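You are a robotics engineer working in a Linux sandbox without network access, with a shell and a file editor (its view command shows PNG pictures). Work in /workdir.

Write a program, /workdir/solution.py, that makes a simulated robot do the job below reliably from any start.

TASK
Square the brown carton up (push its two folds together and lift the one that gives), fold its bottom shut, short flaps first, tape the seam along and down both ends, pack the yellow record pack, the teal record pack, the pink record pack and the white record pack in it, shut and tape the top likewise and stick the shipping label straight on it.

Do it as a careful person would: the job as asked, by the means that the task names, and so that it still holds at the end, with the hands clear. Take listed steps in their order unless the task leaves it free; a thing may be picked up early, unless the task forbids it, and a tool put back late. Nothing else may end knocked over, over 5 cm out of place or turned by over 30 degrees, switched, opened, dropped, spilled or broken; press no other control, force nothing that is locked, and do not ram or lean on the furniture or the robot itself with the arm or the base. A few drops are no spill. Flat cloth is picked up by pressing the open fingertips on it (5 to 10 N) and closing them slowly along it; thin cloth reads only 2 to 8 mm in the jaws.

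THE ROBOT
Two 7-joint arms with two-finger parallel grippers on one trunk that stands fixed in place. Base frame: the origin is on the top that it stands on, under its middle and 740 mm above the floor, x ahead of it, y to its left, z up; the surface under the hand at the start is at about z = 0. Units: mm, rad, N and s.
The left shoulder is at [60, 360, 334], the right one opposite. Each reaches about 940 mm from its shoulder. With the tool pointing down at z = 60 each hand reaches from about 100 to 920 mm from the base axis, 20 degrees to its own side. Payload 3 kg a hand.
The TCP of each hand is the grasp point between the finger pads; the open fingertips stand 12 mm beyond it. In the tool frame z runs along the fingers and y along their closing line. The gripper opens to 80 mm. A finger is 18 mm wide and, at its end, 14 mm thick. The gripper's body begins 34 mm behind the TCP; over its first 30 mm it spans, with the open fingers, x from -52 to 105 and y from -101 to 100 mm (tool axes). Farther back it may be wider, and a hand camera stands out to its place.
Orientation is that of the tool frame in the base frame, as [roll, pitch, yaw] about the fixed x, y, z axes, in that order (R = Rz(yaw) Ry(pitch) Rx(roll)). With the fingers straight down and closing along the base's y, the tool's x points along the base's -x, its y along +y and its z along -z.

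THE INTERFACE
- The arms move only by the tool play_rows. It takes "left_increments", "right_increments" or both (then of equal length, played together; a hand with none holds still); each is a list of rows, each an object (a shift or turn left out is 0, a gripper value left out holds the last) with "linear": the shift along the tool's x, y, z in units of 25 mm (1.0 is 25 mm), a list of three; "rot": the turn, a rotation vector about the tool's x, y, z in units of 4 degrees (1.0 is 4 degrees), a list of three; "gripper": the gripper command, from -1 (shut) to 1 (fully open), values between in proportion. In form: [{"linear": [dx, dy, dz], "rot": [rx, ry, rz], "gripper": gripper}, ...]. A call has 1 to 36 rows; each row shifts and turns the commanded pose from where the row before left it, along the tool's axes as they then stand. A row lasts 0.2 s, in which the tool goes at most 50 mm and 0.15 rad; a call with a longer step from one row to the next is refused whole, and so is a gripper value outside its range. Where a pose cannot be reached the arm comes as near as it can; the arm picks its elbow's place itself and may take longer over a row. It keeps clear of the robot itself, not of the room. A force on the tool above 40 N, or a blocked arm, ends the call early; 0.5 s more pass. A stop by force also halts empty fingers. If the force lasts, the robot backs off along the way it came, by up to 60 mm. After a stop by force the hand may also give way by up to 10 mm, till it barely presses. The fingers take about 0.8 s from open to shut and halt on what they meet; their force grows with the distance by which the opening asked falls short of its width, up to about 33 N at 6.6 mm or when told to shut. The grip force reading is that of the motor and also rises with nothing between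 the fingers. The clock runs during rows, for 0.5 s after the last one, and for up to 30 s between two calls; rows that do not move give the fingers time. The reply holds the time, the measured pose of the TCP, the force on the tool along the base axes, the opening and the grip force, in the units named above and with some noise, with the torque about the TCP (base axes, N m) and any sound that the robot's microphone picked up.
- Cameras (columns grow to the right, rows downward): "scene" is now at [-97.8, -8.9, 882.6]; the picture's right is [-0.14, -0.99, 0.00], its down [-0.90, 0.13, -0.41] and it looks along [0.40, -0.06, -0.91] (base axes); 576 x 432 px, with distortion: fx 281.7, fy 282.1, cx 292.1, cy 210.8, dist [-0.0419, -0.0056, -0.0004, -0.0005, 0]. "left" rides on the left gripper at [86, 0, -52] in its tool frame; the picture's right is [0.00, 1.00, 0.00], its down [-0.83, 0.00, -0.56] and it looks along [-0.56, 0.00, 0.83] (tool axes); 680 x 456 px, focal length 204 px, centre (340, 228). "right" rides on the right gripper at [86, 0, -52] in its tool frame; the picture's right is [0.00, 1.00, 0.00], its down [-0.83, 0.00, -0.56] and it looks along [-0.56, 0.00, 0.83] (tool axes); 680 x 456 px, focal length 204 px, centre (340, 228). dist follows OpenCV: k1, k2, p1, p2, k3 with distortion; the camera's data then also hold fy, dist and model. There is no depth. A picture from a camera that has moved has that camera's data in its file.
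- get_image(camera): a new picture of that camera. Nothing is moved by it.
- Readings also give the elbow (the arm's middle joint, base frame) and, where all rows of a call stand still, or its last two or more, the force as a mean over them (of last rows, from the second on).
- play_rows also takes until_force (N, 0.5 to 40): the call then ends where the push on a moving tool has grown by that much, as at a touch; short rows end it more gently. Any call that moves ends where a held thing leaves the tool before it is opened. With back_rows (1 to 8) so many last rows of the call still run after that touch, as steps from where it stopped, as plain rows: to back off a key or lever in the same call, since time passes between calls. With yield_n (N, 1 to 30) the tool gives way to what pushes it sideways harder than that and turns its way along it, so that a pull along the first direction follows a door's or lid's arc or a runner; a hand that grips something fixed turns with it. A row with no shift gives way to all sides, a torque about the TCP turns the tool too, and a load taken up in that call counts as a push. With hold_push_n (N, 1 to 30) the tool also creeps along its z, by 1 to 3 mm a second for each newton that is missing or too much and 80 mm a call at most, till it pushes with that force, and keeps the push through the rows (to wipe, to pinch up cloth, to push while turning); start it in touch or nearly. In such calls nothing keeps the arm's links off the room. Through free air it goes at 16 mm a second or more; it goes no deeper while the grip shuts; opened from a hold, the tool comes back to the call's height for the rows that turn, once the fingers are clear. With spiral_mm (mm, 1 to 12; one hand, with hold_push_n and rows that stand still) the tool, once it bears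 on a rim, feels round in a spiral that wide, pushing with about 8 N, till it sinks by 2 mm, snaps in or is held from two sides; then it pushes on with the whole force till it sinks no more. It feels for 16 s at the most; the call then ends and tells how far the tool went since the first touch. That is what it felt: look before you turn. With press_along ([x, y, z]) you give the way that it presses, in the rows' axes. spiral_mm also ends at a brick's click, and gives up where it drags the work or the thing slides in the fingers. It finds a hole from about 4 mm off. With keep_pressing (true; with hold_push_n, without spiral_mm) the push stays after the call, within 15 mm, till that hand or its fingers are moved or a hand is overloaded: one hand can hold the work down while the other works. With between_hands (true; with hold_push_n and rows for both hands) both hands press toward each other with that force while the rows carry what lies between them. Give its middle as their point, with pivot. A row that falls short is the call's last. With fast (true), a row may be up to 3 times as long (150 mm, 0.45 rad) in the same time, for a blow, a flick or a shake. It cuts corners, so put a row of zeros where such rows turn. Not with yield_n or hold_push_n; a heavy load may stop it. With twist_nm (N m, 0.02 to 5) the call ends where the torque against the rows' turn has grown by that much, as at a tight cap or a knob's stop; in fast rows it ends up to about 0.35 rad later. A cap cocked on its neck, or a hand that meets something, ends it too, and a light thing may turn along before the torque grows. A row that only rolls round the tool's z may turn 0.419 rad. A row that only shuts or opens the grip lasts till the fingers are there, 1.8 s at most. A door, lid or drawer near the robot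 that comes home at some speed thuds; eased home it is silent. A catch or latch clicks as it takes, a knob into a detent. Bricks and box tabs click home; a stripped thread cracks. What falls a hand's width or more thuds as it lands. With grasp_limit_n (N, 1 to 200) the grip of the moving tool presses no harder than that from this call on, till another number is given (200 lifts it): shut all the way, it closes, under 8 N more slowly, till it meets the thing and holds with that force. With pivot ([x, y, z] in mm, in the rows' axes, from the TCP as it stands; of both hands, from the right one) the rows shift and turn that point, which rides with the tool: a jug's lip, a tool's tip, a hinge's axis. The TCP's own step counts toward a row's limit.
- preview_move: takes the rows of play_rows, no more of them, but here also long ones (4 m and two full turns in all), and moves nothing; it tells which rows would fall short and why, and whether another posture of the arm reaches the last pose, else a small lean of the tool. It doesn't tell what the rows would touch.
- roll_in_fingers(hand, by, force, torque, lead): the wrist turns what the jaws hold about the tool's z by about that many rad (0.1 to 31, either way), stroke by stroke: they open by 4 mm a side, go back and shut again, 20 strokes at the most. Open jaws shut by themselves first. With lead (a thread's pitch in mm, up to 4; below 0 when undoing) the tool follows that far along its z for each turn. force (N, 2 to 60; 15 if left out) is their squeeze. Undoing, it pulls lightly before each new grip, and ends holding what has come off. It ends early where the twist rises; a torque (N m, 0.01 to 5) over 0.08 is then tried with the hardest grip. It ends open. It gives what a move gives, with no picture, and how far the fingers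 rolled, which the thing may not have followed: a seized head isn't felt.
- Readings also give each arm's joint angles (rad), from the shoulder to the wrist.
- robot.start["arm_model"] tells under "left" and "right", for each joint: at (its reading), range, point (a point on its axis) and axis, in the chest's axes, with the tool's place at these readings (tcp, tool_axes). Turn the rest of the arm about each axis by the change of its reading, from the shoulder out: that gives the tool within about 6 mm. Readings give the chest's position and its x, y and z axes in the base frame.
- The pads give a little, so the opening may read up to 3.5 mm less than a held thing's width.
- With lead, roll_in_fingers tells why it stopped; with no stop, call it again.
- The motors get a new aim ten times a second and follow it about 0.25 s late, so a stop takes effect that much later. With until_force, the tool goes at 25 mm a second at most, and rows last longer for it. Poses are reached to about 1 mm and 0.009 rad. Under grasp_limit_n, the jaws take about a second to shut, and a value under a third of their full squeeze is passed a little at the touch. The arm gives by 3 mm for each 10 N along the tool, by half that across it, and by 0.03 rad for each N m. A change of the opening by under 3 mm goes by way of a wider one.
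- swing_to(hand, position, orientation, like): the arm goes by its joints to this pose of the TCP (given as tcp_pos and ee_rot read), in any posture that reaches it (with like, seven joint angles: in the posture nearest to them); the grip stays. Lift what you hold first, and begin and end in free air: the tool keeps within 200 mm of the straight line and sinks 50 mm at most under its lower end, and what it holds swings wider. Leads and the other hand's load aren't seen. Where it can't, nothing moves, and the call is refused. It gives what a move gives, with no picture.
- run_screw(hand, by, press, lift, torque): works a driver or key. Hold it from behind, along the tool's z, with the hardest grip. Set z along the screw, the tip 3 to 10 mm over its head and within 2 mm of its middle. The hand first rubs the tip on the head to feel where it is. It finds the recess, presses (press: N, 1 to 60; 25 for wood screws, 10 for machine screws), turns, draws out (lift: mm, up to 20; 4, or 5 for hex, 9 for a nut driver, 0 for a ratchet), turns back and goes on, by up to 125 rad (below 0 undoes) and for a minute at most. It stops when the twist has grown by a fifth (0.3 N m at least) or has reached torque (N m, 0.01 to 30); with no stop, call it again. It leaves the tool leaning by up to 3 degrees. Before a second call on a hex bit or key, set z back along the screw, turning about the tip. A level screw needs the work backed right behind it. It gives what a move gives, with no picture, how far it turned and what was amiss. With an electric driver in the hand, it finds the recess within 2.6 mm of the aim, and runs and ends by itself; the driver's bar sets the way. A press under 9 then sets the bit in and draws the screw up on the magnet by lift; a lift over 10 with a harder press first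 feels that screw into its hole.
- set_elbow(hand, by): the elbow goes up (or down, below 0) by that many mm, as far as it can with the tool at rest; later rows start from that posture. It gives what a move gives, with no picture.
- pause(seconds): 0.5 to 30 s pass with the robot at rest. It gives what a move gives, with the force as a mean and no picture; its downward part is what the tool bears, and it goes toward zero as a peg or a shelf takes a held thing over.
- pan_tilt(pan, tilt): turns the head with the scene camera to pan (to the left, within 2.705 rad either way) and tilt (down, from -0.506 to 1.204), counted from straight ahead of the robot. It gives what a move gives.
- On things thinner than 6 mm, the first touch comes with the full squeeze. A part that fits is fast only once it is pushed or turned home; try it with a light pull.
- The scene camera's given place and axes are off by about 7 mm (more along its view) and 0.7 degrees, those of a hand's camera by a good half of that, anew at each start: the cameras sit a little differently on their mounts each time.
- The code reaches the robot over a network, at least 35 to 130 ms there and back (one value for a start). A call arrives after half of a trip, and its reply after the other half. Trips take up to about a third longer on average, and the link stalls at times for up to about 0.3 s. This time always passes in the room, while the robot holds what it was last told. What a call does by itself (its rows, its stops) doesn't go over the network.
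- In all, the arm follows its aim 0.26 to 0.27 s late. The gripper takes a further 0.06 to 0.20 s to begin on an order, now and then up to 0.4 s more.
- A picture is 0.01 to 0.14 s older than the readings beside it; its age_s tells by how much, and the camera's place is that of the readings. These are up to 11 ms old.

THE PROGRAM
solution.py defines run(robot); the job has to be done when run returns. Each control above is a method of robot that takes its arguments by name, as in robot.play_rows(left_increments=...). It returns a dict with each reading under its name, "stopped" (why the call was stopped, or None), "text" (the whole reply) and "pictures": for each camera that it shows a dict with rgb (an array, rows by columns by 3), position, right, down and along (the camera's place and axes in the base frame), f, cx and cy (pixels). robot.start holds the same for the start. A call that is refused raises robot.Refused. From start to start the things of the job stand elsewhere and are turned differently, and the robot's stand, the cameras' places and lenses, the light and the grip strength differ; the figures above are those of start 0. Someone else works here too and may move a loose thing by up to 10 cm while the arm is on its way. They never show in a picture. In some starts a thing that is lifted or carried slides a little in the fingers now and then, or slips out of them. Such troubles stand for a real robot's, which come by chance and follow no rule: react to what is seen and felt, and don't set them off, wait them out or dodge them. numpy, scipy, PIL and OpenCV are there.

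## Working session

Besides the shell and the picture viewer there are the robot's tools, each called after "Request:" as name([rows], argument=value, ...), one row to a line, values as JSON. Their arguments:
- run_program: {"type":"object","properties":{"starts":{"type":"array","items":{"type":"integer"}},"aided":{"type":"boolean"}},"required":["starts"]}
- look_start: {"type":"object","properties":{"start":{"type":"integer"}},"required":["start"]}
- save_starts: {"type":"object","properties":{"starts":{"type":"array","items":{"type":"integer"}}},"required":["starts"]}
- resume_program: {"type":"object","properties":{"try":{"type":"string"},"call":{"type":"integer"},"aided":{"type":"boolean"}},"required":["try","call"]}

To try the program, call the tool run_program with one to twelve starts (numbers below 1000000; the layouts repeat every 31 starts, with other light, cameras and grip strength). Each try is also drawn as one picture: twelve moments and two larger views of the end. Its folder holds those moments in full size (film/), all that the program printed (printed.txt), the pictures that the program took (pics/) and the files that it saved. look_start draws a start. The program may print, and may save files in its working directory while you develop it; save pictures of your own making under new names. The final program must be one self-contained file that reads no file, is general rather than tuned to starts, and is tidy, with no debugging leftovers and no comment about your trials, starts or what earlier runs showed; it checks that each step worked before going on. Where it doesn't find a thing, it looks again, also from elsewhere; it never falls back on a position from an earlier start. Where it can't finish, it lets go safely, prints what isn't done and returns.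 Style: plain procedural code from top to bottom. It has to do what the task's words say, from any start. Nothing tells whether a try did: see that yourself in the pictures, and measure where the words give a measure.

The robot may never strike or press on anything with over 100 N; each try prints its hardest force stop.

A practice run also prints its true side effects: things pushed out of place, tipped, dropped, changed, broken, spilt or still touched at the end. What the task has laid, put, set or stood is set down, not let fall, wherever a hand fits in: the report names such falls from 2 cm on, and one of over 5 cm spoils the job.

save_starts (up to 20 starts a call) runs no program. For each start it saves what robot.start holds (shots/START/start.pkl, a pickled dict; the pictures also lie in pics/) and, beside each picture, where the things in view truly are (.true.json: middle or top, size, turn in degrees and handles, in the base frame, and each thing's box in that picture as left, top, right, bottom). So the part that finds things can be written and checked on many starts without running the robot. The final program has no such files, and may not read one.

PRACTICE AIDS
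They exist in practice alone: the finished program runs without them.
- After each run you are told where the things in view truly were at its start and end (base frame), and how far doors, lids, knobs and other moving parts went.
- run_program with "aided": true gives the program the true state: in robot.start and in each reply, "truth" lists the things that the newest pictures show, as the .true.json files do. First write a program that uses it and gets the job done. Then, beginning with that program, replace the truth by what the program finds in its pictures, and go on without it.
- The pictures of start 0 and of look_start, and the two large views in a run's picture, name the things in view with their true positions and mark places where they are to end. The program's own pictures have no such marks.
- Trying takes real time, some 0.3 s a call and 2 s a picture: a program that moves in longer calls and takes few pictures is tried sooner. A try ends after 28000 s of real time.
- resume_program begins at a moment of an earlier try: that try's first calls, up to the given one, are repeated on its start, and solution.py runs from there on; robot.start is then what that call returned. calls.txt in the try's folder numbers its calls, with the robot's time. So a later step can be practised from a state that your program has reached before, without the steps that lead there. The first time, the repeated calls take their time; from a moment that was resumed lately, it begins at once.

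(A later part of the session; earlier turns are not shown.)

```bash
cd /workdir; sed -n 1,450p src/d_job.py
```

```text
# ---------------------------------------------------------------- looking round

def from_above(y, work):
    """A picture of the table from the right hand, held so far to the left of the robot."""
    hop(R, [viewing(vec(310, y, 415), vec(270, y, 0), -X)], work=work)
    return look(R)


def search(name):
    """Looks for a thing all over the table, from one place after another."""
    last = PLACES[name][0][1] if name in PLACES else 0
    for y in sorted((-640, -400, -170, 60, 220), key=lambda y: abs(y - last)):
        try:
            return see(name, from_above(y, carton(92, 350) + [box((400, -200, 100), (600, 1400, 200))]) + look(SCENE),
                       anywhere=True)
        except Trouble:
            continue
    raise Unseen('the %s is nowhere to be seen' % name)


def stayed(name, *cameras):
    """Looks at a thing again, searches for it if it is gone, and tells whether it has stayed in place."""
    try:
        return see(name, look(*cameras))
    except Unseen:
        search(name)
        return False


def survey():
    """Finds everything on the table."""
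    views = look(L, R, SCENE)
    see_fingers(views[0])
    see_fingers(views[1])
    see_table(views)
    unknown = [box((400, -200, 100), (600, 1400, 200)), box((600, -200, 135), (300, 1400, 270))]
    travel(L, ASIDE[L], unknown)
    views += from_above(-170, unknown) + from_above(-640, unknown) + look(SCENE)
    for name in SHAPES:
        try:
            see(name, views if name == 'leaflet' else views[3:], anywhere=True)
        except Unseen:
            search(name)
    see_table(views)


def corner():
    """The leaflet's near left corner."""
    middle, axes = PLACES['leaflet']
    return middle + axes @ vec(-210, -75, 0) + max(0, 190 * axes[1, 1]) * Y


def carton(flaps, wide=190):
    """Boxes round the carton, once it is square.  Where it is upright, its flaps stand so high."""
    if 'rim' in STATE:
        rim, u = STATE['rim']
        return [box((*rim[:2], (rim[2] + flaps) / 2), (220, wide, rim[2] + flaps), frame(Z, u))]
    if 'lying' in STATE:
        return [box(STATE['lying'][0], (230, 394, 188), frame(Z, STATE['lying'][1]))]
    return []


# ---------------------------------------------------------------- making room
# A grip is the tool's pose in the frame of the thing that it holds.

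PARK_GRIP = 80 * Z, frame(-Z, X)
PACK_BALLS = np.array([(x, 0, z, 24) for x in (-74, -25, 25, 74) for z in (10, 60, 110, 154)])


def holding(origin, axes, grip):
    return origin + axes @ grip[0], axes @ grip[1]


def grasp(name, thinnest, thickest, load):
    """Shuts the right hand, and tells whether the thing is between its fingers."""
    go(R, grip=0, retries=1)
    if thinnest < width(R) < thickest:
        (origin, axes), (p, tool_axes) = PLACES[name], measured(R)
        STATE['held'] = name, ((p - origin) @ axes, axes.T @ tool_axes)
        LOAD[R] = load
        del THINGS[name]
    return R in LOAD


def let_go(place, opening):
    """Opens the right hand on the thing that it has set down at this place."""
    go(R, grip=opening, rest=2)
    del LOAD[R]
    note(STATE.pop('held')[0], place)


def take_pack(name, plan, work=()):
    """Grips a pack and gives the rest of its way.  plan(centre, axes) is that way, from above the pack on."""
    def ways():
        centre, axes = PLACES[name]
        return [plan(centre, axes), plan(centre, rot(Z, 180) @ axes)]

    for _ in range(5):
        k = hop(R, *ways(), work=work)
        if not stayed(name, R):
            continue
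        go(R, moved(ways()[k][1], 40 * Z), grip=48, rest=1)
        if see(name, look(R)):
            way = ways()[k]
            go(R, moved(way[1], 32 * Z), way[1], stride=16)
            if grasp(name, 24, 37, PACK_BALLS):
                return way[2:]
            go(R, grip=48)
        shift(R, 70 * Z)
    raise Trouble('the %s pack cannot be gripped' % name)


def stand_pack(name, centre, grip):
    """Sets the pack, which hangs a little above that place, down on the table."""
    axes = frame(Z, AIM[R][1][:, 0])
    go(R, holding(centre + 12 * Z, axes, see_held(name, grip)), stride=10)
    if not feel({R: -20 * Z}, 4):
        raise Trouble('the %s pack does not meet the table' % name)
    let_go((centre, axes), 44)
    shift(R, 70 * Z)
    see(name, look(R))


def free_spot(name):
    """A place on the right of the table where a pack can stand out of the way."""
    shaft = np.array([(u, 0, up) for u in range(-80, 81, 20) for up in range(30, 280, 30)])
    grid = np.array([(x, y, 0) for x in range(-130, -600, -4) for y in range(30, 400, 5)])
    spots = STATE['table'] + grid
    taken = dict(THINGS, hand=moved_box(box((-110, -17, 0), (240, 220, 30)), PLACES['gun']))
    del taken[name]
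    for yaw in (90, 0, 60, 120, 30, 150):
        axes = rot(Z, yaw)
        free = (grid[:, 1] >= 30 + 50 * sin(yaw)) & (length((spots - SHOULDER[R])[:, :2]) > 360)
        for thing, block in taken.items():
            gaps = gap(spots[free, None] + shaft @ axes.T, 16, block).min(1)
            free[free] = gaps > (27 if thing in (*PACKS, 'leaflet') else 15)
        if free.any():
            return spots[free][np.argmax(spots[free] @ vec(1, -1.5, 0))] + 92 * Z, yaw
    raise Trouble('there is no free place for the %s pack' % name)


def park(name):
    """Stands a pack aside, because the carton needs its place."""
    passing = vec(400, -120, 400), frame(-Z, rot(Z, -120) @ X)

    def plan(centre, axes):
        axes = frame(Z, axes[:, 0] * np.sign(axes[:, 0] @ (SHOULDER[R] - centre)))
        return [holding(centre + by, axes, PARK_GRIP)
                for by in (110 * Z, 0, 20 * Z, vec(max(290 - centre[0], 0), 0, 220))] + [passing]

    def cost(way):
        return strain(R, trace(R, joints(R), [AIM[R]] + way))[0]

    spot, yaw = free_spot(name)
    go(R, *take_pack(name, plan))
    spin = (yaw - azimuth(passing[1][:, 0])) % 180
    halfway = vec(min(430, corner()[0]), -480, 425)
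    ways = [[(p, rot(Z, share * angle) @ passing[1])
             for p, share in ((halfway, 0.5), (spot + 330 * Z, 1), (spot + 110 * Z, 1))]
            for angle in (spin - 180, spin)]
    if min(map(cost, ways)) > 0.2:
        command('set_elbow', hand=R, by=400)
    go(R, *min(ways, key=cost))
    stand_pack(name, spot, PARK_GRIP)


# ---------------------------------------------------------------- squaring the carton up

def left_fold():
    """The middle of the flat carton's left fold, and the direction from there to its right fold."""
    middle, axes = PLACES['carton']
    return middle - 195 * axes[:, 0], axes[:, 0]


def squaring_place():
    """Where the flat carton's left fold is to lie, left of the leaflet, and the direction to its right fold."""
    return vec(min(385, STATE['table'][0] - 232), corner()[1] + 470, 0), -Y


def dragging(fold, u):
    """The way of the left hand that drags the flat carton round the leaflet to the squaring place."""
    goal, u2 = squaring_place()
    ahead = np.cross(Z, u2)
    spin = wrapped(azimuth(u2) - azimuth(u))
    middle, end = fold + 195 * u, goal + 195 * u2
    half = 197 * (cos(spin) + abs(sin(spin)))
    first, second = middle, end
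    if (middle - end) @ u2 > 45:
        first, second = (p + ahead * min(0, (corner() - p) @ ahead - reach - 10)
                         for p, reach in ((middle - (half - 150) * u2, half), (end, 200)))
    way = []
    for p, angle in ((middle, 0), (first, 0), ((2 * first + second) / 3, spin / 2), ((first + 2 * second) / 3, spin),
                     (second, spin), (end, spin)):
        along = rot(Z, angle) @ u
        p = p - 110 * along + 80 * np.cross(Z, along)
        axes = rot(along, -np.clip((450 - p[0]) / 3.5, 0, 40)) @ frame(-Z, np.cross(along, Z))
        axes = rot(np.cross(along, Z), 2) @ axes
        way.append((p + 12 * Z - axes @ vec(-9, 0, 12), axes))
    return [moved(way[0], 80 * Z)] + way


def drag():
    """Drags the flat carton to where both hands can get at its folds."""
    goal, u2 = squaring_place()
    for _ in range(5):
        stayed('carton', SCENE)
        fold, u = left_fold()
        if np.abs(fold + 195 * u - goal - 195 * u2).max() < 22 and u @ u2 > cos(8):
            return
        hop(L, dragging(fold, u))
        if not see('carton', look(L, SCENE)):
            continue
        way = dragging(*left_fold())
        go(L, moved(way[1], 8 * Z), grip=80)
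        if not feel({L: -13 * Z}, 3):
            raise Trouble('the flat carton is not under the hand')
        for pose in way[1:]:
            slide(L, pose, 11, 25)
        shift(L, 100 * Z)
        note('carton', (goal + 195 * u2, frame(Z, u2)))
        travel(L, ASIDE[L])
    raise Trouble('the flat carton does not follow the hand')


def at_folds(crease, u, angle, push, rise=0, tilt=None):
    """Hand poses with a fingertip's edge in each fold of the carton, opened by angle about its lower crease."""
    tilt = np.interp(angle, (12, 40, 134), (0, 18, 62)) if tilt is None else tilt
    poses = {}
    for hand, side, wall, slope, spare in ((L, -u, 210, tilt, 8), (R, u, 180, angle - tilt, 12)):
        axes = leaning(side, min(angle - slope + spare * max(0, 1 - angle / 90), 45, 24 + 1.6 * slope), side)
        tip = crease + wall * (cos(slope) * side + sin(slope) * Z) - push * side + rise * Z
        poses[hand] = tip - axes @ vec(-9, 0, 11.8), axes
    return poses


def square():
    """Pushes the folds together, lifts the right one, and bends the carton past square since it springs back."""
    def bending(squeeze):
        return ([(angle, np.interp(angle, (10, 35, 90, 134), (squeeze, 2.5, 1.5, -2)))
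                 for angle in (2, 4, 7, 10, 13, 17, 22, 28, 35, 45, 55, 65, 78, 90, 102, 114, 125, 134)]
                + [(angle, 0, 0, tilt) for angle, tilt in ((118, 52), (104, 40), (94, 28), (90, 17), (86, 7))])

    def ways(stages):
        return both([{hand: moved(pose, bias[hand]) for hand, pose in at_folds(crease, u, *stage).items()}
                     for stage in stages])

    bias = {L: 0 * Z, R: 0 * Z}
    drag()
    steady = False
    for _ in range(4):
        fold, u = left_fold()
        crease = fold + 210 * u + 20 * np.cross(Z, u) + 4 * Z
        if steady:
            break
        near_flaps = box(fold + 170 * u + 150 * np.cross(u, Z) + 160 * Z, (340, 100, 340), rot(Z, azimuth(u)))
        hop_both(ways([(2, -12, 60), (2, -12)] + bending(7)), [near_flaps])
        steady = see('carton', look(L, R, SCENE))
    play(ways([(2, -12, 12)]), {L: 0, R: 0})
    settle(L, R)
    play(ways([(2, -9)]), stride=4, rest=2)
    bias = {hand: (AIM[hand][0] - measured(hand)[0]) * Z for hand in (L, R)}
    if not feel({L: 20 * u, R: -20 * u}, 5):
        raise Trouble('the hands do not meet the folds')
    for hand, pose in at_folds(crease, u, 2, 0).items():
        bias[hand] += u * ((AIM[hand][0] - pose[0]) @ u)
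    play(ways([(2, -2), (2, 7)]), stride=2, rest=2)
    stages = bending(7 + np.clip((25 - (force(R) - force(L)) @ u / 2) / 2.8, -2, 4))
    play(ways(stages[:7]), stride=4, turn=0.05)
    play(ways(stages[7:18]), stride=10, turn=0.05, rest=18)
    play(ways(stages[18:]), stride=10, turn=0.05)
    play({L: [moved(AIM[L], -12 * u - 8 * Z)], R: [moved(AIM[R], 15 * u + 5 * Z)]}, stride=3)
    play({L: [moved(AIM[L], -70 * u + 60 * Z)], R: [moved(AIM[R], 60 * u + 20 * Z)]}, {L: 80, R: 80})
    STATE['lying'] = fold + 114 * u + 94 * Z, u
    see_lying(look(L, R, SCENE))


# ---------------------------------------------------------------- carrying the carton between both hands

def at_walls(centre, u, roll, lean, half):
    """Hand poses with the open fingertips on the two end walls, the cameras rolled about u from straight up."""
    x = rot(u, roll) @ Z
    return {hand: touching(centre + half * out, out, frame(-out * cos(lean) - x * sin(lean), x))
            for hand, out in ((L, -u), (R, u))}


def turning_place():
    return vec(min(370, corner()[0] - 52), corner()[1] + 138, 0), -Y


def working_place():
    return vec(min(310, corner()[0] - 118), 50, 0), -Y


def carry(plan, see_it):
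    """Takes the carton by its end walls and sets it down elsewhere.

    plan() gives the stages (centre, direction, roll, lean) of its way.
    """
    def ways(stages, half):
        return [at_walls(*stage, half) for stage in stages]

    for _ in range(3):
        stages = plan()
        hop_both(both(ways([(stages[0][0] + 25 * Z, *stages[0][1:])], 165) + ways(stages[:1], 128)
                      + ways(stages, 109) + ways(stages[-1:], 150)), carton(2))
        if see_it(look(L, R, SCENE)):
            break
    stages = plan()
    play(both(ways(stages[:1], 128)), {L: 80, R: 80}, stride=20, rest=1)
    for half in (106, 104, 102):
        play(both(ways(stages[:1], half)), stride=3, rest=2)
        if (force(R) - force(L)) @ stages[0][1] / 2 > 5:
            break
    else:
        raise Trouble('the carton is not between the hands')
    play(both(ways(stages[1:-1], half)), stride=25, turn=0.08, rest=2, retries=1)
    if (force(R) - force(L)) @ stages[-1][1] / 2 < 2:
        raise Trouble('the carton has left the hands')
    play(both(ways(stages[-1:], half)), stride=3, rest=1, retries=1)
    play(both(ways(stages[-1:], 150)), stride=8)


def stand_up():
    """Stands the squared carton on its top flaps at the working place."""
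    spot, w = turning_place()
    goal, end = working_place()
    end = rot(Z, 4) @ end

    def plan():
        centre, u = STATE['lying']
        stages = [(centre, u, 40, 0), (centre + 12 * Z, u, 40, 0)]
        stages += [(spot + (197 * sin(a) + 94 * cos(a) + 12) * Z, w, 40 - a, 0) for a in range(0, 91, 15)]
        stages += [(p, end, -50, 24) for p in (vec(goal[0], spot[1], 209), goal + 209 * Z, goal + 196 * Z)]
        return stages

    carry(plan, see_lying)
    STATE.update(rim=(goal + 297 * Z, end), flaps=(0, 0, 0))


def turn_over():
    """Stands the carton on its taped bottom."""
    spot, w = turning_place()
    goal, end = working_place()

    def plan():
        rim, u = STATE['rim']
        stages = [(rim - 123 * Z, u, 90, -15), (rim - 108 * Z, u, 90, -15), (vec(rim[0], spot[1], 220), w, 90, -15)]
        stages += [(spot + 220 * Z, w, roll, 0) for roll in range(90, -91, -30)]
        stages += [(p, end, -90, 15) for p in (vec(goal[0], spot[1], 160), goal + 137 * Z, goal + 124 * Z)]
        return stages

    carry(plan, see_upright)
    STATE.update(rim=(goal + 208 * Z, end), flaps=(0, 0, 0))


# ---------------------------------------------------------------- folding flaps
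# rim is the middle between the long flaps' hinges and u runs along them, to the right.
# A flap's angle is 0 where it stands upright and 90 where it is shut.
# STATE['flaps'] holds the angles of the short flaps, the near one and the far one.

def on_flap(hinge, out, angle, radius, off):
    """A point over a flap's outer face, and the face's normal."""
    normal = out * cos(angle) + Z * sin(angle)
    return hinge + radius * (Z * cos(angle) - out * sin(angle)) + (2 + off) * normal, normal


def at_short_flaps(rim, u, angle, off=0, radius=59):
    far = np.cross(Z, u)
    return {hand: touching(*on_flap(rim + 107 * out - 12 * far - 4 * Z, out, angle, radius - angle / 12, off),
                           rot(Z, 33 * SIGN[hand]) @ leaning(out, 43, -far)) for hand, out in ((L, -u), (R, u))}


def on_short_flaps(rim, u, up):
    far = np.cross(Z, u)
    return touching(rim - 68 * far + (up - 2) * Z, Z, leaning(far, 17, -far), 80)


def from_the_right(u, ahead, lean, roll):
    return rot(Z, ahead) @ leaning(u, lean, u) @ rot(Z, roll)


def at_far_flap(rim, u, angle, off=0, up=0):
    far, splayed = np.cross(Z, u), max(-angle / 70, 0)
    spot = on_flap(rim + 91.5 * far + 81 * u + up * Z, far, angle, 77 - abs(angle) / 7 - 14 * splayed, off)
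    return touching(*spot, from_the_right(u, 25 - 25 * splayed, 60 - 5 * splayed, -15 * splayed))


def behind_wall(rim, u, off=0, up=0):
    far = np.cross(Z, u)
    return touching(rim + (93.5 + off) * far + 82 * u + (up - 20) * Z, far, from_the_right(u, 22, 54, -6))


def at_near_flap(rim, u, angle, off=0, up=0):
    near = np.cross(u, Z)
    axes = leaning(near, max(angle, 0) / 6, near)
    hinge = rim + 91.5 * near + (-20 if top_up(rim) else 48) * u
    if angle >= 0:
        point = on_flap(hinge, near, angle, 72, off)[0]
    else:
        point = on_flap(hinge, near, angle, 92, 0)[0] - 20 * Z + off * near
    return point + up * Z - axes @ vec(-9, 0, 12), axes


def astride(rim, u, angle, off=0, up=0):
    """The left hand's fingers on either side of the seam, one of them on the near flap at this angle."""
    near = np.cross(u, Z)
    out = rot(Z, 45) @ near
    axes = leaning(out, 25, out)
    point = on_flap(rim + 91.5 * near - 38 * u, near, angle, 60, off)[0]
    return point + up * Z - axes @ vec(np.interp(angle, (50, 70), (-9, 9)), 40, 12), axes


def beside_seam(rim, u, up):
    near = np.cross(u, Z)
    return touching(rim + 80 * near + (2 + up) * Z, Z, leaning(near, 16, near))


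def on_carton(alongs, beyonds, ups):
    """A grid of points, counted from the middle of the rim."""
    rim, u = STATE['rim']
    return rim + np.stack(np.meshgrid(alongs, beyonds, ups), -1).reshape(-1, 3) @ frame(Z, u).T


def top_up(rim):
    return bool(rim[2] < 250)


def shutting(rim, u):
    """The moves that shut the four upper flaps, creasing each of them, and leave the left hand on them."""
    first, last = (-70, 94) if top_up(rim) else (0, 98)
    fold = sorted({*range(first, 81, 10), 84, 86, 88, 90, *(range(12, 30, 1) if top_up(rim) else ())})
    return dict(
        ready=both([at_short_flaps(rim, u, 0, 60), at_short_flaps(rim, u, 0, 8)]),
        fold_short=both([at_short_flaps(rim, u, a) for a in (*range(0, 81, 10), *range(86, last + 1, 2))]),
        leave=both([at_short_flaps(rim, u, a) for a in (85, 70, 55)] + [at_short_flaps(rim, u, 20, 45, 92)]),
        over={L: [on_short_flaps(rim - 100 * u, u, 125), on_short_flaps(rim, u, 125), on_short_flaps(rim, u, 60)],
              R: [at_far_flap(rim + 70 * u, u, 0, -30, 50), at_far_flap(rim + 60 * u, u, first, 20),
                  at_far_flap(rim, u, first, 20)]},
        hold={L: [on_short_flaps(rim, u, up) for up in (4, 2, 0, -2)]},
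        fold_far={R: [at_far_flap(rim, u, a) for a in fold + [92]]},
        spring={R: [at_far_flap(rim, u, a) for a in (70, 50, 30, 20)]},
        out={L: [on_short_flaps(rim, u, 125), at_near_flap(rim, u, first, 15, 40 - first)],
             R: [behind_wall(rim, u, 15, 60), behind_wall(rim, u, 15)]},
        brace={L: [at_near_flap(rim, u, first, 12)], R: [behind_wall(rim, u)]},
        fold_near={L: [at_near_flap(rim, u, a) for a in fold[:-1] + [89]]},
        rise={L: [at_near_flap(rim, u, a) for a in (70, 50, 30)] + [at_near_flap(rim, u, 20, 0, 40)],
              R: [behind_wall(rim, u)] * 3 + [behind_wall(rim, u, 15)]},
        change={L: [astride(rim, u, 20, 10, 50)], R: [behind_wall(rim, u, 15, 60)]},
        again={R: [at_far_flap(rim + 8 * u, u, a) for a in (15, 30, 50, 70, 82, 85, 88, 90, 92)]},
        press={L: [astride(rim, u, a) for a in (15, 30, 50, 70, 82, 85, 88, 90)] + [astride(rim, u, 90, -2)]},
```

```bash
cd /workdir; sed -n 451,900p src/d_job.py
```

```text
        away={R: [at_far_flap(rim + 8 * u, u, 90, 4), at_far_flap(rim + 40 * u, u, 90, 20),
                  at_far_flap(rim + 80 * u + 30 * np.cross(Z, u), u, 90, 70)]})


def shut():
    """Folds the upper flaps shut, the short ones first.  The left hand stays on them."""
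    wide, creased = (-69, 25) if top_up(STATE['rim'][0]) else (0, 47)
    flaps_after = dict(fold_short=(51, wide, wide), fold_far=(86, wide, creased), fold_near=(87, creased, creased),
                       again=(90, creased, 90), press=(90, 90, 90))
    names = list(shutting(*STATE['rim']))
    if STATE['flaps'][1] > 0:
        names, STATE['flaps'] = names[names.index('change'):], flaps_after['fold_near']
    elif STATE['flaps'][2] > 0:
        names = names[names.index('out'):]
    for _ in range(3):
        rim, u = STATE['rim']
        later = {L: [astride(rim, u, 90, 12), beside_seam(rim, u, 12), beside_seam(rim, u, 0)]}
        hop_both(script([*map(shutting(rim, u).get, names), later]), carton(92) + carton(38, 190 - 180 * sin(wide)))
        if see_upright(look(L, R, SCENE)):
            break
    grips = {'over': {L: 80}, names[0]: {L: 80, R: 0}, 'ready': {L: 0, R: 0}}
    for name in names:
        if name in ('over', 'brace', 'again', 'press'):
            see_upright(look(L, R, SCENE))
        play(shutting(*STATE['rim'])[name], grips.get(name), retries=2, rest=12 if name.startswith('fold') else 2,
             stride=25 if name in ('ready', 'leave', 'over', 'out', 'rise', 'change', 'away') else 8)
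        STATE['flaps'] = flaps_after.get(name, STATE['flaps'])
    if abs(bear_down(L, 9)[2]) > 6:
        raise Trouble('the flaps do not lie flat')


def in_long_flaps(rim, u, angle, off=0, up=0):
    """Hand poses with the shut fingertips on the inside of the long flaps, these being bent outward by angle."""
    return {hand: touching(*on_flap(rim + 91.5 * out - 20 * u + up * Z, -out, angle, 74 - angle / 10, off),
                           leaning(out, max(6 - angle / 10, -3), out))
            for hand, out in ((L, np.cross(u, Z)), (R, np.cross(Z, u)))}


def splay():
    """Bends the long top flaps outward, so that a hand can set the packs right down in the carton."""
    def ways(stages):
        return both([in_long_flaps(*STATE['rim'], *stage) for stage in stages])

    outward = [(angle,) for angle in (*range(0, 121, 10), 124, 127, 130)]
    for _ in range(3):
        hop_both(ways([(0, 10, 60), (0, 10)] + outward), carton(92))
        if see_upright(look(L, R, SCENE)):
            break
    play(ways([(0, 10, 60)]), {L: 0, R: 0}, rest=4)
    play(ways([(0, 10)]), stride=10)
    play(ways(outward), stride=7, rest=8, retries=1)
    STATE['flaps'] = 0, -69, -69
    play(ways([(angle,) for angle in range(120, 69, -10)]), stride=8)
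    play({hand: [moved(AIM[hand], 90 * Z)] for hand in (L, R)})
    travel(L, ASIDE[L], carton(92, 350))


# ---------------------------------------------------------------- packing

PACK_GRIP = vec(-6, 0, 85), rot(Y, -5) @ frame(-Z, X)
SLOTS = ((71, 8), (36, 6.5), (-71, -8), (-17.5, 0))  # how far beyond the middle each pack stands, and its lean


def into_slot(slot, lean, grip=PACK_GRIP):
    """The way down into the carton; the pack leans so that a finger fits between it and the wall."""
    rim, u = STATE['rim']
    axes = rot(u, lean) @ frame(Z, u)
    centre = vec(*rim[:2], 8 + 16 * abs(sin(lean))) - 4 * u + 92 * axes[:, 2]
    return [holding(centre + (slot - inward * np.sign(lean)) * np.cross(Z, u) + up * Z, axes, grip)
            for up, inward in ((315, 12), (30, 12), (13, 0))]


def stow(name, slot, lean):
    """Stands a pack in the carton."""
    def plan(centre, axes):
        spin = wrapped(azimuth(STATE['rim'][1]) - azimuth(axes[:, 0]) - 75) + 75
        stages = [(centre + up * Z, 0) for up in (100, 0, 245)]
        stages += [(vec(min(430, corner()[0]), -450, 357), spin / 3), (vec(380, -200, 407), spin * 2 / 3)]
        return [holding(p, rot(Z, angle) @ axes, PACK_GRIP) for p, angle in stages] + into_slot(slot, lean)

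    go(R, *take_pack(name, plan, carton(92, 350))[:3])
    see_upright(look(SCENE))
    go(R, into_slot(slot, lean)[0])
    go(R, *into_slot(slot, lean, see_held(name, PACK_GRIP)), stride=18)
    if not feel({R: -21 * Z}, 4):
        raise Trouble('the %s pack does not meet the bottom of the carton' % name)
    let_go(PLACES[name], 39)
    del THINGS[name], PLACES[name]
    shift(R, 22 * (Z - AIM[R][1][:, 2]), stride=8, retries=1)
    shift(R, 110 * Z)


def check_pack(name, slot):
    views = look(R, SCENE)
    see_upright(views)
    top = on_carton(range(-80, 81, 10), slot + np.arange(-30, 31, 5), [-18])
    if max(share_of(name, [view], top) for view in views) < 0.15:
        raise Unseen('the %s pack does not show in the carton' % name)


# ---------------------------------------------------------------- taping
# The gun's x runs along its handle toward the roller, and its z along the roll's axis.

GUN_GRIP = vec(-42, -17, 7), frame(vec(sin(33), 0, -cos(33)), X)  # the tool's pose in the gun's frame
ROLLER = vec(141, -51, 0)
GUN_BALLS = np.array([(*(vec(*centre) - GUN_GRIP[0]) @ GUN_GRIP[1], radius) for *centre, radius in
                      [(138, -48, 15, 20), (138, -48, -15, 20), (105, -30, 0, 32)]
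                      + [(x, -17, 0, 20) for x in (-90, -140)]
                      + [(36 + 26 * cos(a), 9 + 26 * sin(a), 0, 33) for a in range(0, 360, 60)]])


def over_gun(place, up, grip=GUN_GRIP):
    """The hand's pose over the gun; it leans away from the arm's own base where the gun lies close to it."""
    p, axes = holding(*place, grip)
    outward = rot(place[1][:, 0], np.clip(0.55 * (235 - length((p - SHOULDER[R])[:2])), 0, 22))
    return p + up * outward @ Z, outward @ axes


def take_gun():
    for _ in range(5):
        hop(R, [over_gun(PLACES['gun'], up) for up in (70, 0, 100)], work=carton(2))
        go(R, grip=50)
        if not stayed('gun', R):
            continue
        place = PLACES['gun']
        STATE.setdefault('gun place', place)
        go(R, over_gun(place, 45))
        settle(R)
        go(R, over_gun(place, 0), stride=12, retries=1)
        if grasp('gun', 15, 30, GUN_BALLS):
            go(R, over_gun(place, 100), stride=25)
            return
        go(R, over_gun(place, 70), grip=50)
    raise Trouble('the tape gun cannot be gripped')


def gun_grip():
    return see_held('gun', (STATE['held'][1][0] * (X + Z) + GUN_GRIP[0] * Y, GUN_GRIP[1]))


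def lay_gun(origin, axes):
    """Lays the tape gun down at this place, unless it lies there already."""
    if R not in LOAD:
        if steps((origin, axes), PLACES['gun'], 40, 0.3) == 1:
            return
        take_gun()
    place = origin - Y * np.clip(235 - length((over_gun((origin, axes), 0)[0] - SHOULDER[R])[:2]), 0, 35), axes
    hop(R, [over_gun(place, up) for up in (90, 0, 70)], work=carton(60))
    go(R, over_gun(place, 25, gun_grip()), stride=15)
    if not feel({R: -35 * Z}, 2.5, 1):
        raise Trouble('the tape gun does not meet the table')
    let_go(place, 50)
    go(R, over_gun(place, 75), stride=20)
    see('gun', look(R))


def put_gun_back():
    lay_gun(*STATE['gun place'])


def put_gun_aside():
    """Lays the gun in the table's corner, because the hand needs its place to get at the label."""
    lay_gun(STATE['table'] + vec(-180, 75, 29), np.eye(3))


def on_seam(grip, along, up, lean, beyond=0, roll=0):
    """The hand's pose with the roller's axis at this place over the seam, the gun leaning ahead by lean."""
    rim, u = STATE['rim']
    far = np.cross(Z, u)
    axes = rot(u, roll) @ frame(far, -Z * cos(lean) - u * sin(lean))
    return holding(rim + along * u + beyond * far + (up + 2) * Z - axes @ ROLLER, axes, grip)


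def tape():
    """Rolls tape up the left end, along the seam and down the right end, while the left hand holds the flaps."""
    def way(*stages):
        return [on_seam(grip, *stage) for stage in stages]

    see_upright(look(L, R, SCENE))
    take_gun()
    grip = GUN_GRIP
    lead = way((230, 53, 10, 135, 21), (-60, 53, 10, 135, 21), (-122, 38, 7, 40), (-142, 5, 5), (-140, -60, 2))
    begun = lead + way((-118, -60, 2), (-118, 10, 2), (-88, 10, 0))
    whole = begun + way((70, 10, 51), (121, 10, 51), (121, -62, 51), (121, -62, 41), (170, 0, 45))
    traced = trace(R, postures(R, lead[0]), whole)
    costs = strain(R, traced, alone=True) + strain(R, trace(R, traced[0], begun))
    take_best([(cost, {R: q}, None) for cost, q in zip(costs, traced[0])], carton(2))
    go(R, *lead[1:], stride=30, rest=2)
    weight = -force(R)[2]
    grip = gun_grip()
    HEARD.clear()
    go(R, *way((-128, -60, 2)), stride=8)
    go(R, *way((-110, -60, 2)), stride=2, rest=2)
    go(R, *way((-110, -3, 2), (-110, 5, 2), (-107, 10, 2), (-97, 10, 2), (-88, 9, 0)), stride=4, rest=2, retries=1)
    if 'rip' not in HEARD:
        raise Trouble('the tape does not come off the roll')
    rim, u = STATE['rim']
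    go(L, astride(rim, u, 90, 12), beside_seam(rim, u, 12), stride=10)
    go(L, beside_seam(rim, u, -2), stride=2, rest=2, retries=1)
    bear_down(L, 10)
    go(R, *way((-20, 8, 22)), stride=10, rest=2, retries=1)
    lower = bear_down(R, 5, weight)
    go(R, *[moved(pose, lower) for pose in way((70, 7, 51), (105, 7, 51))], stride=10, retries=1)
    go(R, *way((113, 7, 51), (122, 5, 51), (126, -2, 51), (124, -10, 51), (116, -12, 51), (116, -62, 51)), stride=4)
    for lean in (42, 39, 36):
        go(R, *way((116, -62, lean)), stride=3, rest=2)
        if 'snap' in HEARD:
            break
    else:
        raise Trouble('the tape is not cut')
    go(R, *way((135, -60, 45), (170, 0, 45)), stride=15)
    go(L, beside_seam(rim, u, 20), beside_seam(rim - 60 * u, u, 70))
    travel(L, ASIDE[L], carton(2))
    views = look(R, SCENE)
    see_upright(views)
    if share_of('orange', views[1:], on_carton(range(-100, 101, 10), (-5, 5), [2])) < 0.7:
        raise Trouble('the tape does not cover the seam')


def seal():
    shut()
    tape()


# ---------------------------------------------------------------- labelling
# A label's place is its middle and the direction from there to the end by which it is taken.

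def at_label(middle, free, back, up, slope=38):
    """The right hand's pose at the label's corner, the fingers pointing across the label and down by slope."""
    out = np.cross(Z, free)
    return middle + 47 * free + (33 + back) * out + (up - 3) * Z, frame(-out * cos(slope) - Z * sin(slope), -free)


def on_label(middle, free, along, across, up=0):
    """The left hand's pose with the edge of its shut fingertips at this place on the label."""
    out = np.cross(Z, free)
    side = rot(Z, -35) @ -out
    return touching(middle + along * free + across * out - 8 * side + up * Z, Z, leaning(side, 26, side))


def take_label():
    """Pinches the corner that sticks out of the feeder, and lifts the label off."""
    def way():
        middle, axes = PLACES['feeder']
        return [at_label(middle, axes[:, 0], *stage) for stage in ((50, 110), (30, 12), (0, 0), (0, 20), (0, 110))]

    face = np.array([(x, y, 0) for x in range(-50, 21, 5) for y in range(-30, 31, 5)])
    for _ in range(4):
        hop(R, way(), work=carton(2))
        if not stayed('feeder', R, SCENE):
            continue
        go(R, way()[1], grip=46, stride=30)
        if not see('feeder', look(R)):
            shift(R, 100 * Z)
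            continue
        go(R, way()[1])
        settle(R)
        go(R, way()[2], stride=10, rest=1)
        go(R, way()[3], grip=0, stride=5, rest=2, retries=1)
        go(R, way()[4], stride=10, retries=1)
        middle, axes = PLACES['feeder']
        if share_of('white', look(R), middle + face @ axes.T) < 0.3:
            LOAD[R] = np.array([(x, 0, 35, 40) for x in (20, 80)])
            return
    raise Trouble('the label does not come off the feeder')


def label_place():
    rim, u = STATE['rim']
    return rim + 47 * np.cross(Z, u) + 2 * Z, u


def laying(off=0, askew=0):
    """The right hand's ways to lay the label on the far flap and to leave it there.

    They make up for a label that would lie so far off and askew.
    """
    (middle, free), back = label_place(), rot(Z, -askew)
    stages = dict(ready=[(0, -10, 110)], lay=[(0, -34, 64), (0, -17, 48), (0, -9, 27)], loose=[(0, -8, 32)],
                  peel=[(30, 12, 32), (50, 25, 45)], away=[(170, 40, 120)])
    return {name: [at_label(middle + along * free - back @ (off * (X + Y)), back @ free, out, up, 60)
                   for along, out, up in stages[name]] for name in stages}


def stroke(place, across, *alongs):
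    """Sets the left fingertips down on the label, and draws them along it."""
    way = [on_label(*place, along, across) for along in alongs]
    go(L, moved(AIM[L], 9 * Z), moved(way[0], 9 * Z), moved(way[0], 5 * Z), stride=12, rest=1, retries=1)
    if not feel({L: -11 * Z}, 2, 0.6):
        raise Trouble('the label is not under the hand')
    for pose in way:
        slide(L, pose, 5, 7)


def lay_label():
    """Lays the label on the carton; the left hand pins it there while the right one comes off its glue."""
    def pinning():
        return [on_label(*label_place(), *stage) for stage in ((-70, -70, 60), (-20, -27, 25), (-20, -27, 0))]

    ways = laying()
    hop_both(script([{L: pinning()[:1], R: ways['ready']}, {R: ways['lay']}, {L: pinning()},
                     {R: ways['peel'] + ways['away']}]), carton(2))
    see_upright(look(L, R, SCENE))
    ways = laying()
    play({L: pinning()[:1], R: ways['ready']}, {L: 0}, stride=25, rest=2)
    go(R, *ways['lay'], stride=6, rest=2)
    seen, askew = see_label(look(L, R, SCENE), *label_place(), held=True)
    if abs(askew) > 3 or length(seen - label_place()[0]) > 7:
        ways = laying(seen - label_place()[0], askew)
        go(R, *ways['lay'], stride=6, rest=2)
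    go(L, pinning()[1], stride=12)
    stroke(label_place(), -27, -20, -46)
    stroke(label_place(), -18, -25)
    LOAD.clear()
    go(R, *ways['loose'], grip=14, stride=6, rest=2, retries=1)
    go(R, *ways['peel'], stride=6, rest=2, retries=1)
    go(R, *ways['away'], stride=25, retries=1)
    shift(L, 90 * Z)
    travel(R, ASIDE[R], carton(2))


def label_seen():
    """Where the label lies on the carton; it has to lie straight."""
    views = look(L, SCENE)
    see_upright(views)
    middle, askew = see_label(views, *label_place(), held=False)
    if abs(askew) > 8:
        print('The label lies askew by %.0f degrees.' % askew)
    return middle, rot(Z, askew) @ label_place()[1]


def wipe_label():
    """Wipes the whole label down."""
    hop(L, [on_label(*label_place(), *stage) for stage in ((-25, -18, 90), (-46, -27), (46, 27))], work=carton(2))
    go(L, grip=0)
    place = label_seen()
    for across in (-27, -9, 9, 27):
        stroke(place, across, 46, -46)
    go(L, moved(AIM[L], 20 * Z), on_label(*place, -25, -18, 90))
    label_seen()
    travel(L, ASIDE[L], carton(2))


# ---------------------------------------------------------------- the job

def retreat():
    """Draws the hands back, and sets down what the right one holds."""
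    if 'held' in STATE and width(R) < 10:
        del STATE['held'], LOAD[R]
    for hand in (R, L):
        with suppress(Trouble):
            if hand == R and 'held' in STATE and STATE['held'][0] in PACKS:
                shift(R, max((500 if 'rim' in STATE else 390) - AIM[R][0][2], 1) * Z, stride=15, retries=1)
            elif AIM[hand][0][2] < 420:
                shift(hand, 40 * Z - 40 * AIM[hand][1][:, 2], stride=10, retries=1)
    with suppress(Trouble):
        travel(L, ASIDE[L], carton(92, 350))
    if 'held' in STATE and STATE['held'][0] == 'gun':
        put_gun_back()
    elif 'held' in STATE:
        name, grip = STATE['held']
        centre, axes = PLACES[name]
        way = [holding(centre + up * Z, axes, grip) for up in (245, 30)]
        hop(R, way, work=carton(92, 350))
        go(R, way[1])
        stand_pack(name, centre, PACK_GRIP if 'rim' in STATE else PARK_GRIP)
    for hand in (R, L):
        travel(hand, ASIDE[hand], carton(92, 350))


def look_again():
    """Finds anew what a mishap may have moved."""
    if 'lying' in STATE:
        with suppress(Trouble):
            (see_upright if 'rim' in STATE else see_lying)(look(SCENE))
    for name in BOUNDS:
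        if name in PLACES and name not in THINGS:
            search(name)


def job():
    """(what, step, arguments) for each step, in their order."""
    todo = [('finding the things', survey, ())]
    todo += [('standing the %s pack aside' % name, park, (name,)) for name in reversed(PACKS)]
    todo += [('squaring the carton up', square, ()),
             ('standing it up', stand_up, ()),
             ('shutting and taping the bottom', seal, ()),
             ('laying the tape gun down', put_gun_back, ()),
             ('turning the carton over', turn_over, ()),
             ('opening the top', splay, ())]
    for name, (slot, lean) in zip(PACKS, SLOTS):
        todo += [('packing the %s pack' % name, stow, (name, slot, lean)), ('checking it', check_pack, (name, slot))]
    return todo + [('shutting and taping the top', seal, ()),
                   ('laying the tape gun aside', put_gun_aside, ()),
                   ('taking the label', take_label, ()),
                   ('laying it on the carton', lay_label, ()),
                   ('wiping it down', wipe_label, ()),
                   ('putting the tape gun back', put_gun_back, ())]


def run(robot):
    STATE.update(robot=robot, readings=robot.start)
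    AIM.update({hand: measured(hand) for hand in (L, R)})
    todo, failures = job(), 0
    while todo and failures < 3:
        what, step, arguments = todo[0]
        try:
            if failures:
                look_again()
            step(*arguments)
            todo, failures = todo[1:], 0
        except (Trouble, robot.Refused) as trouble:
            print('Trouble in %s: %s' % (what, trouble))
            failures += 1
            with suppress(Trouble, robot.Refused):
                retreat()
    if todo:
        print('Not done:', '; '.join(what for what, _, _ in todo))
```

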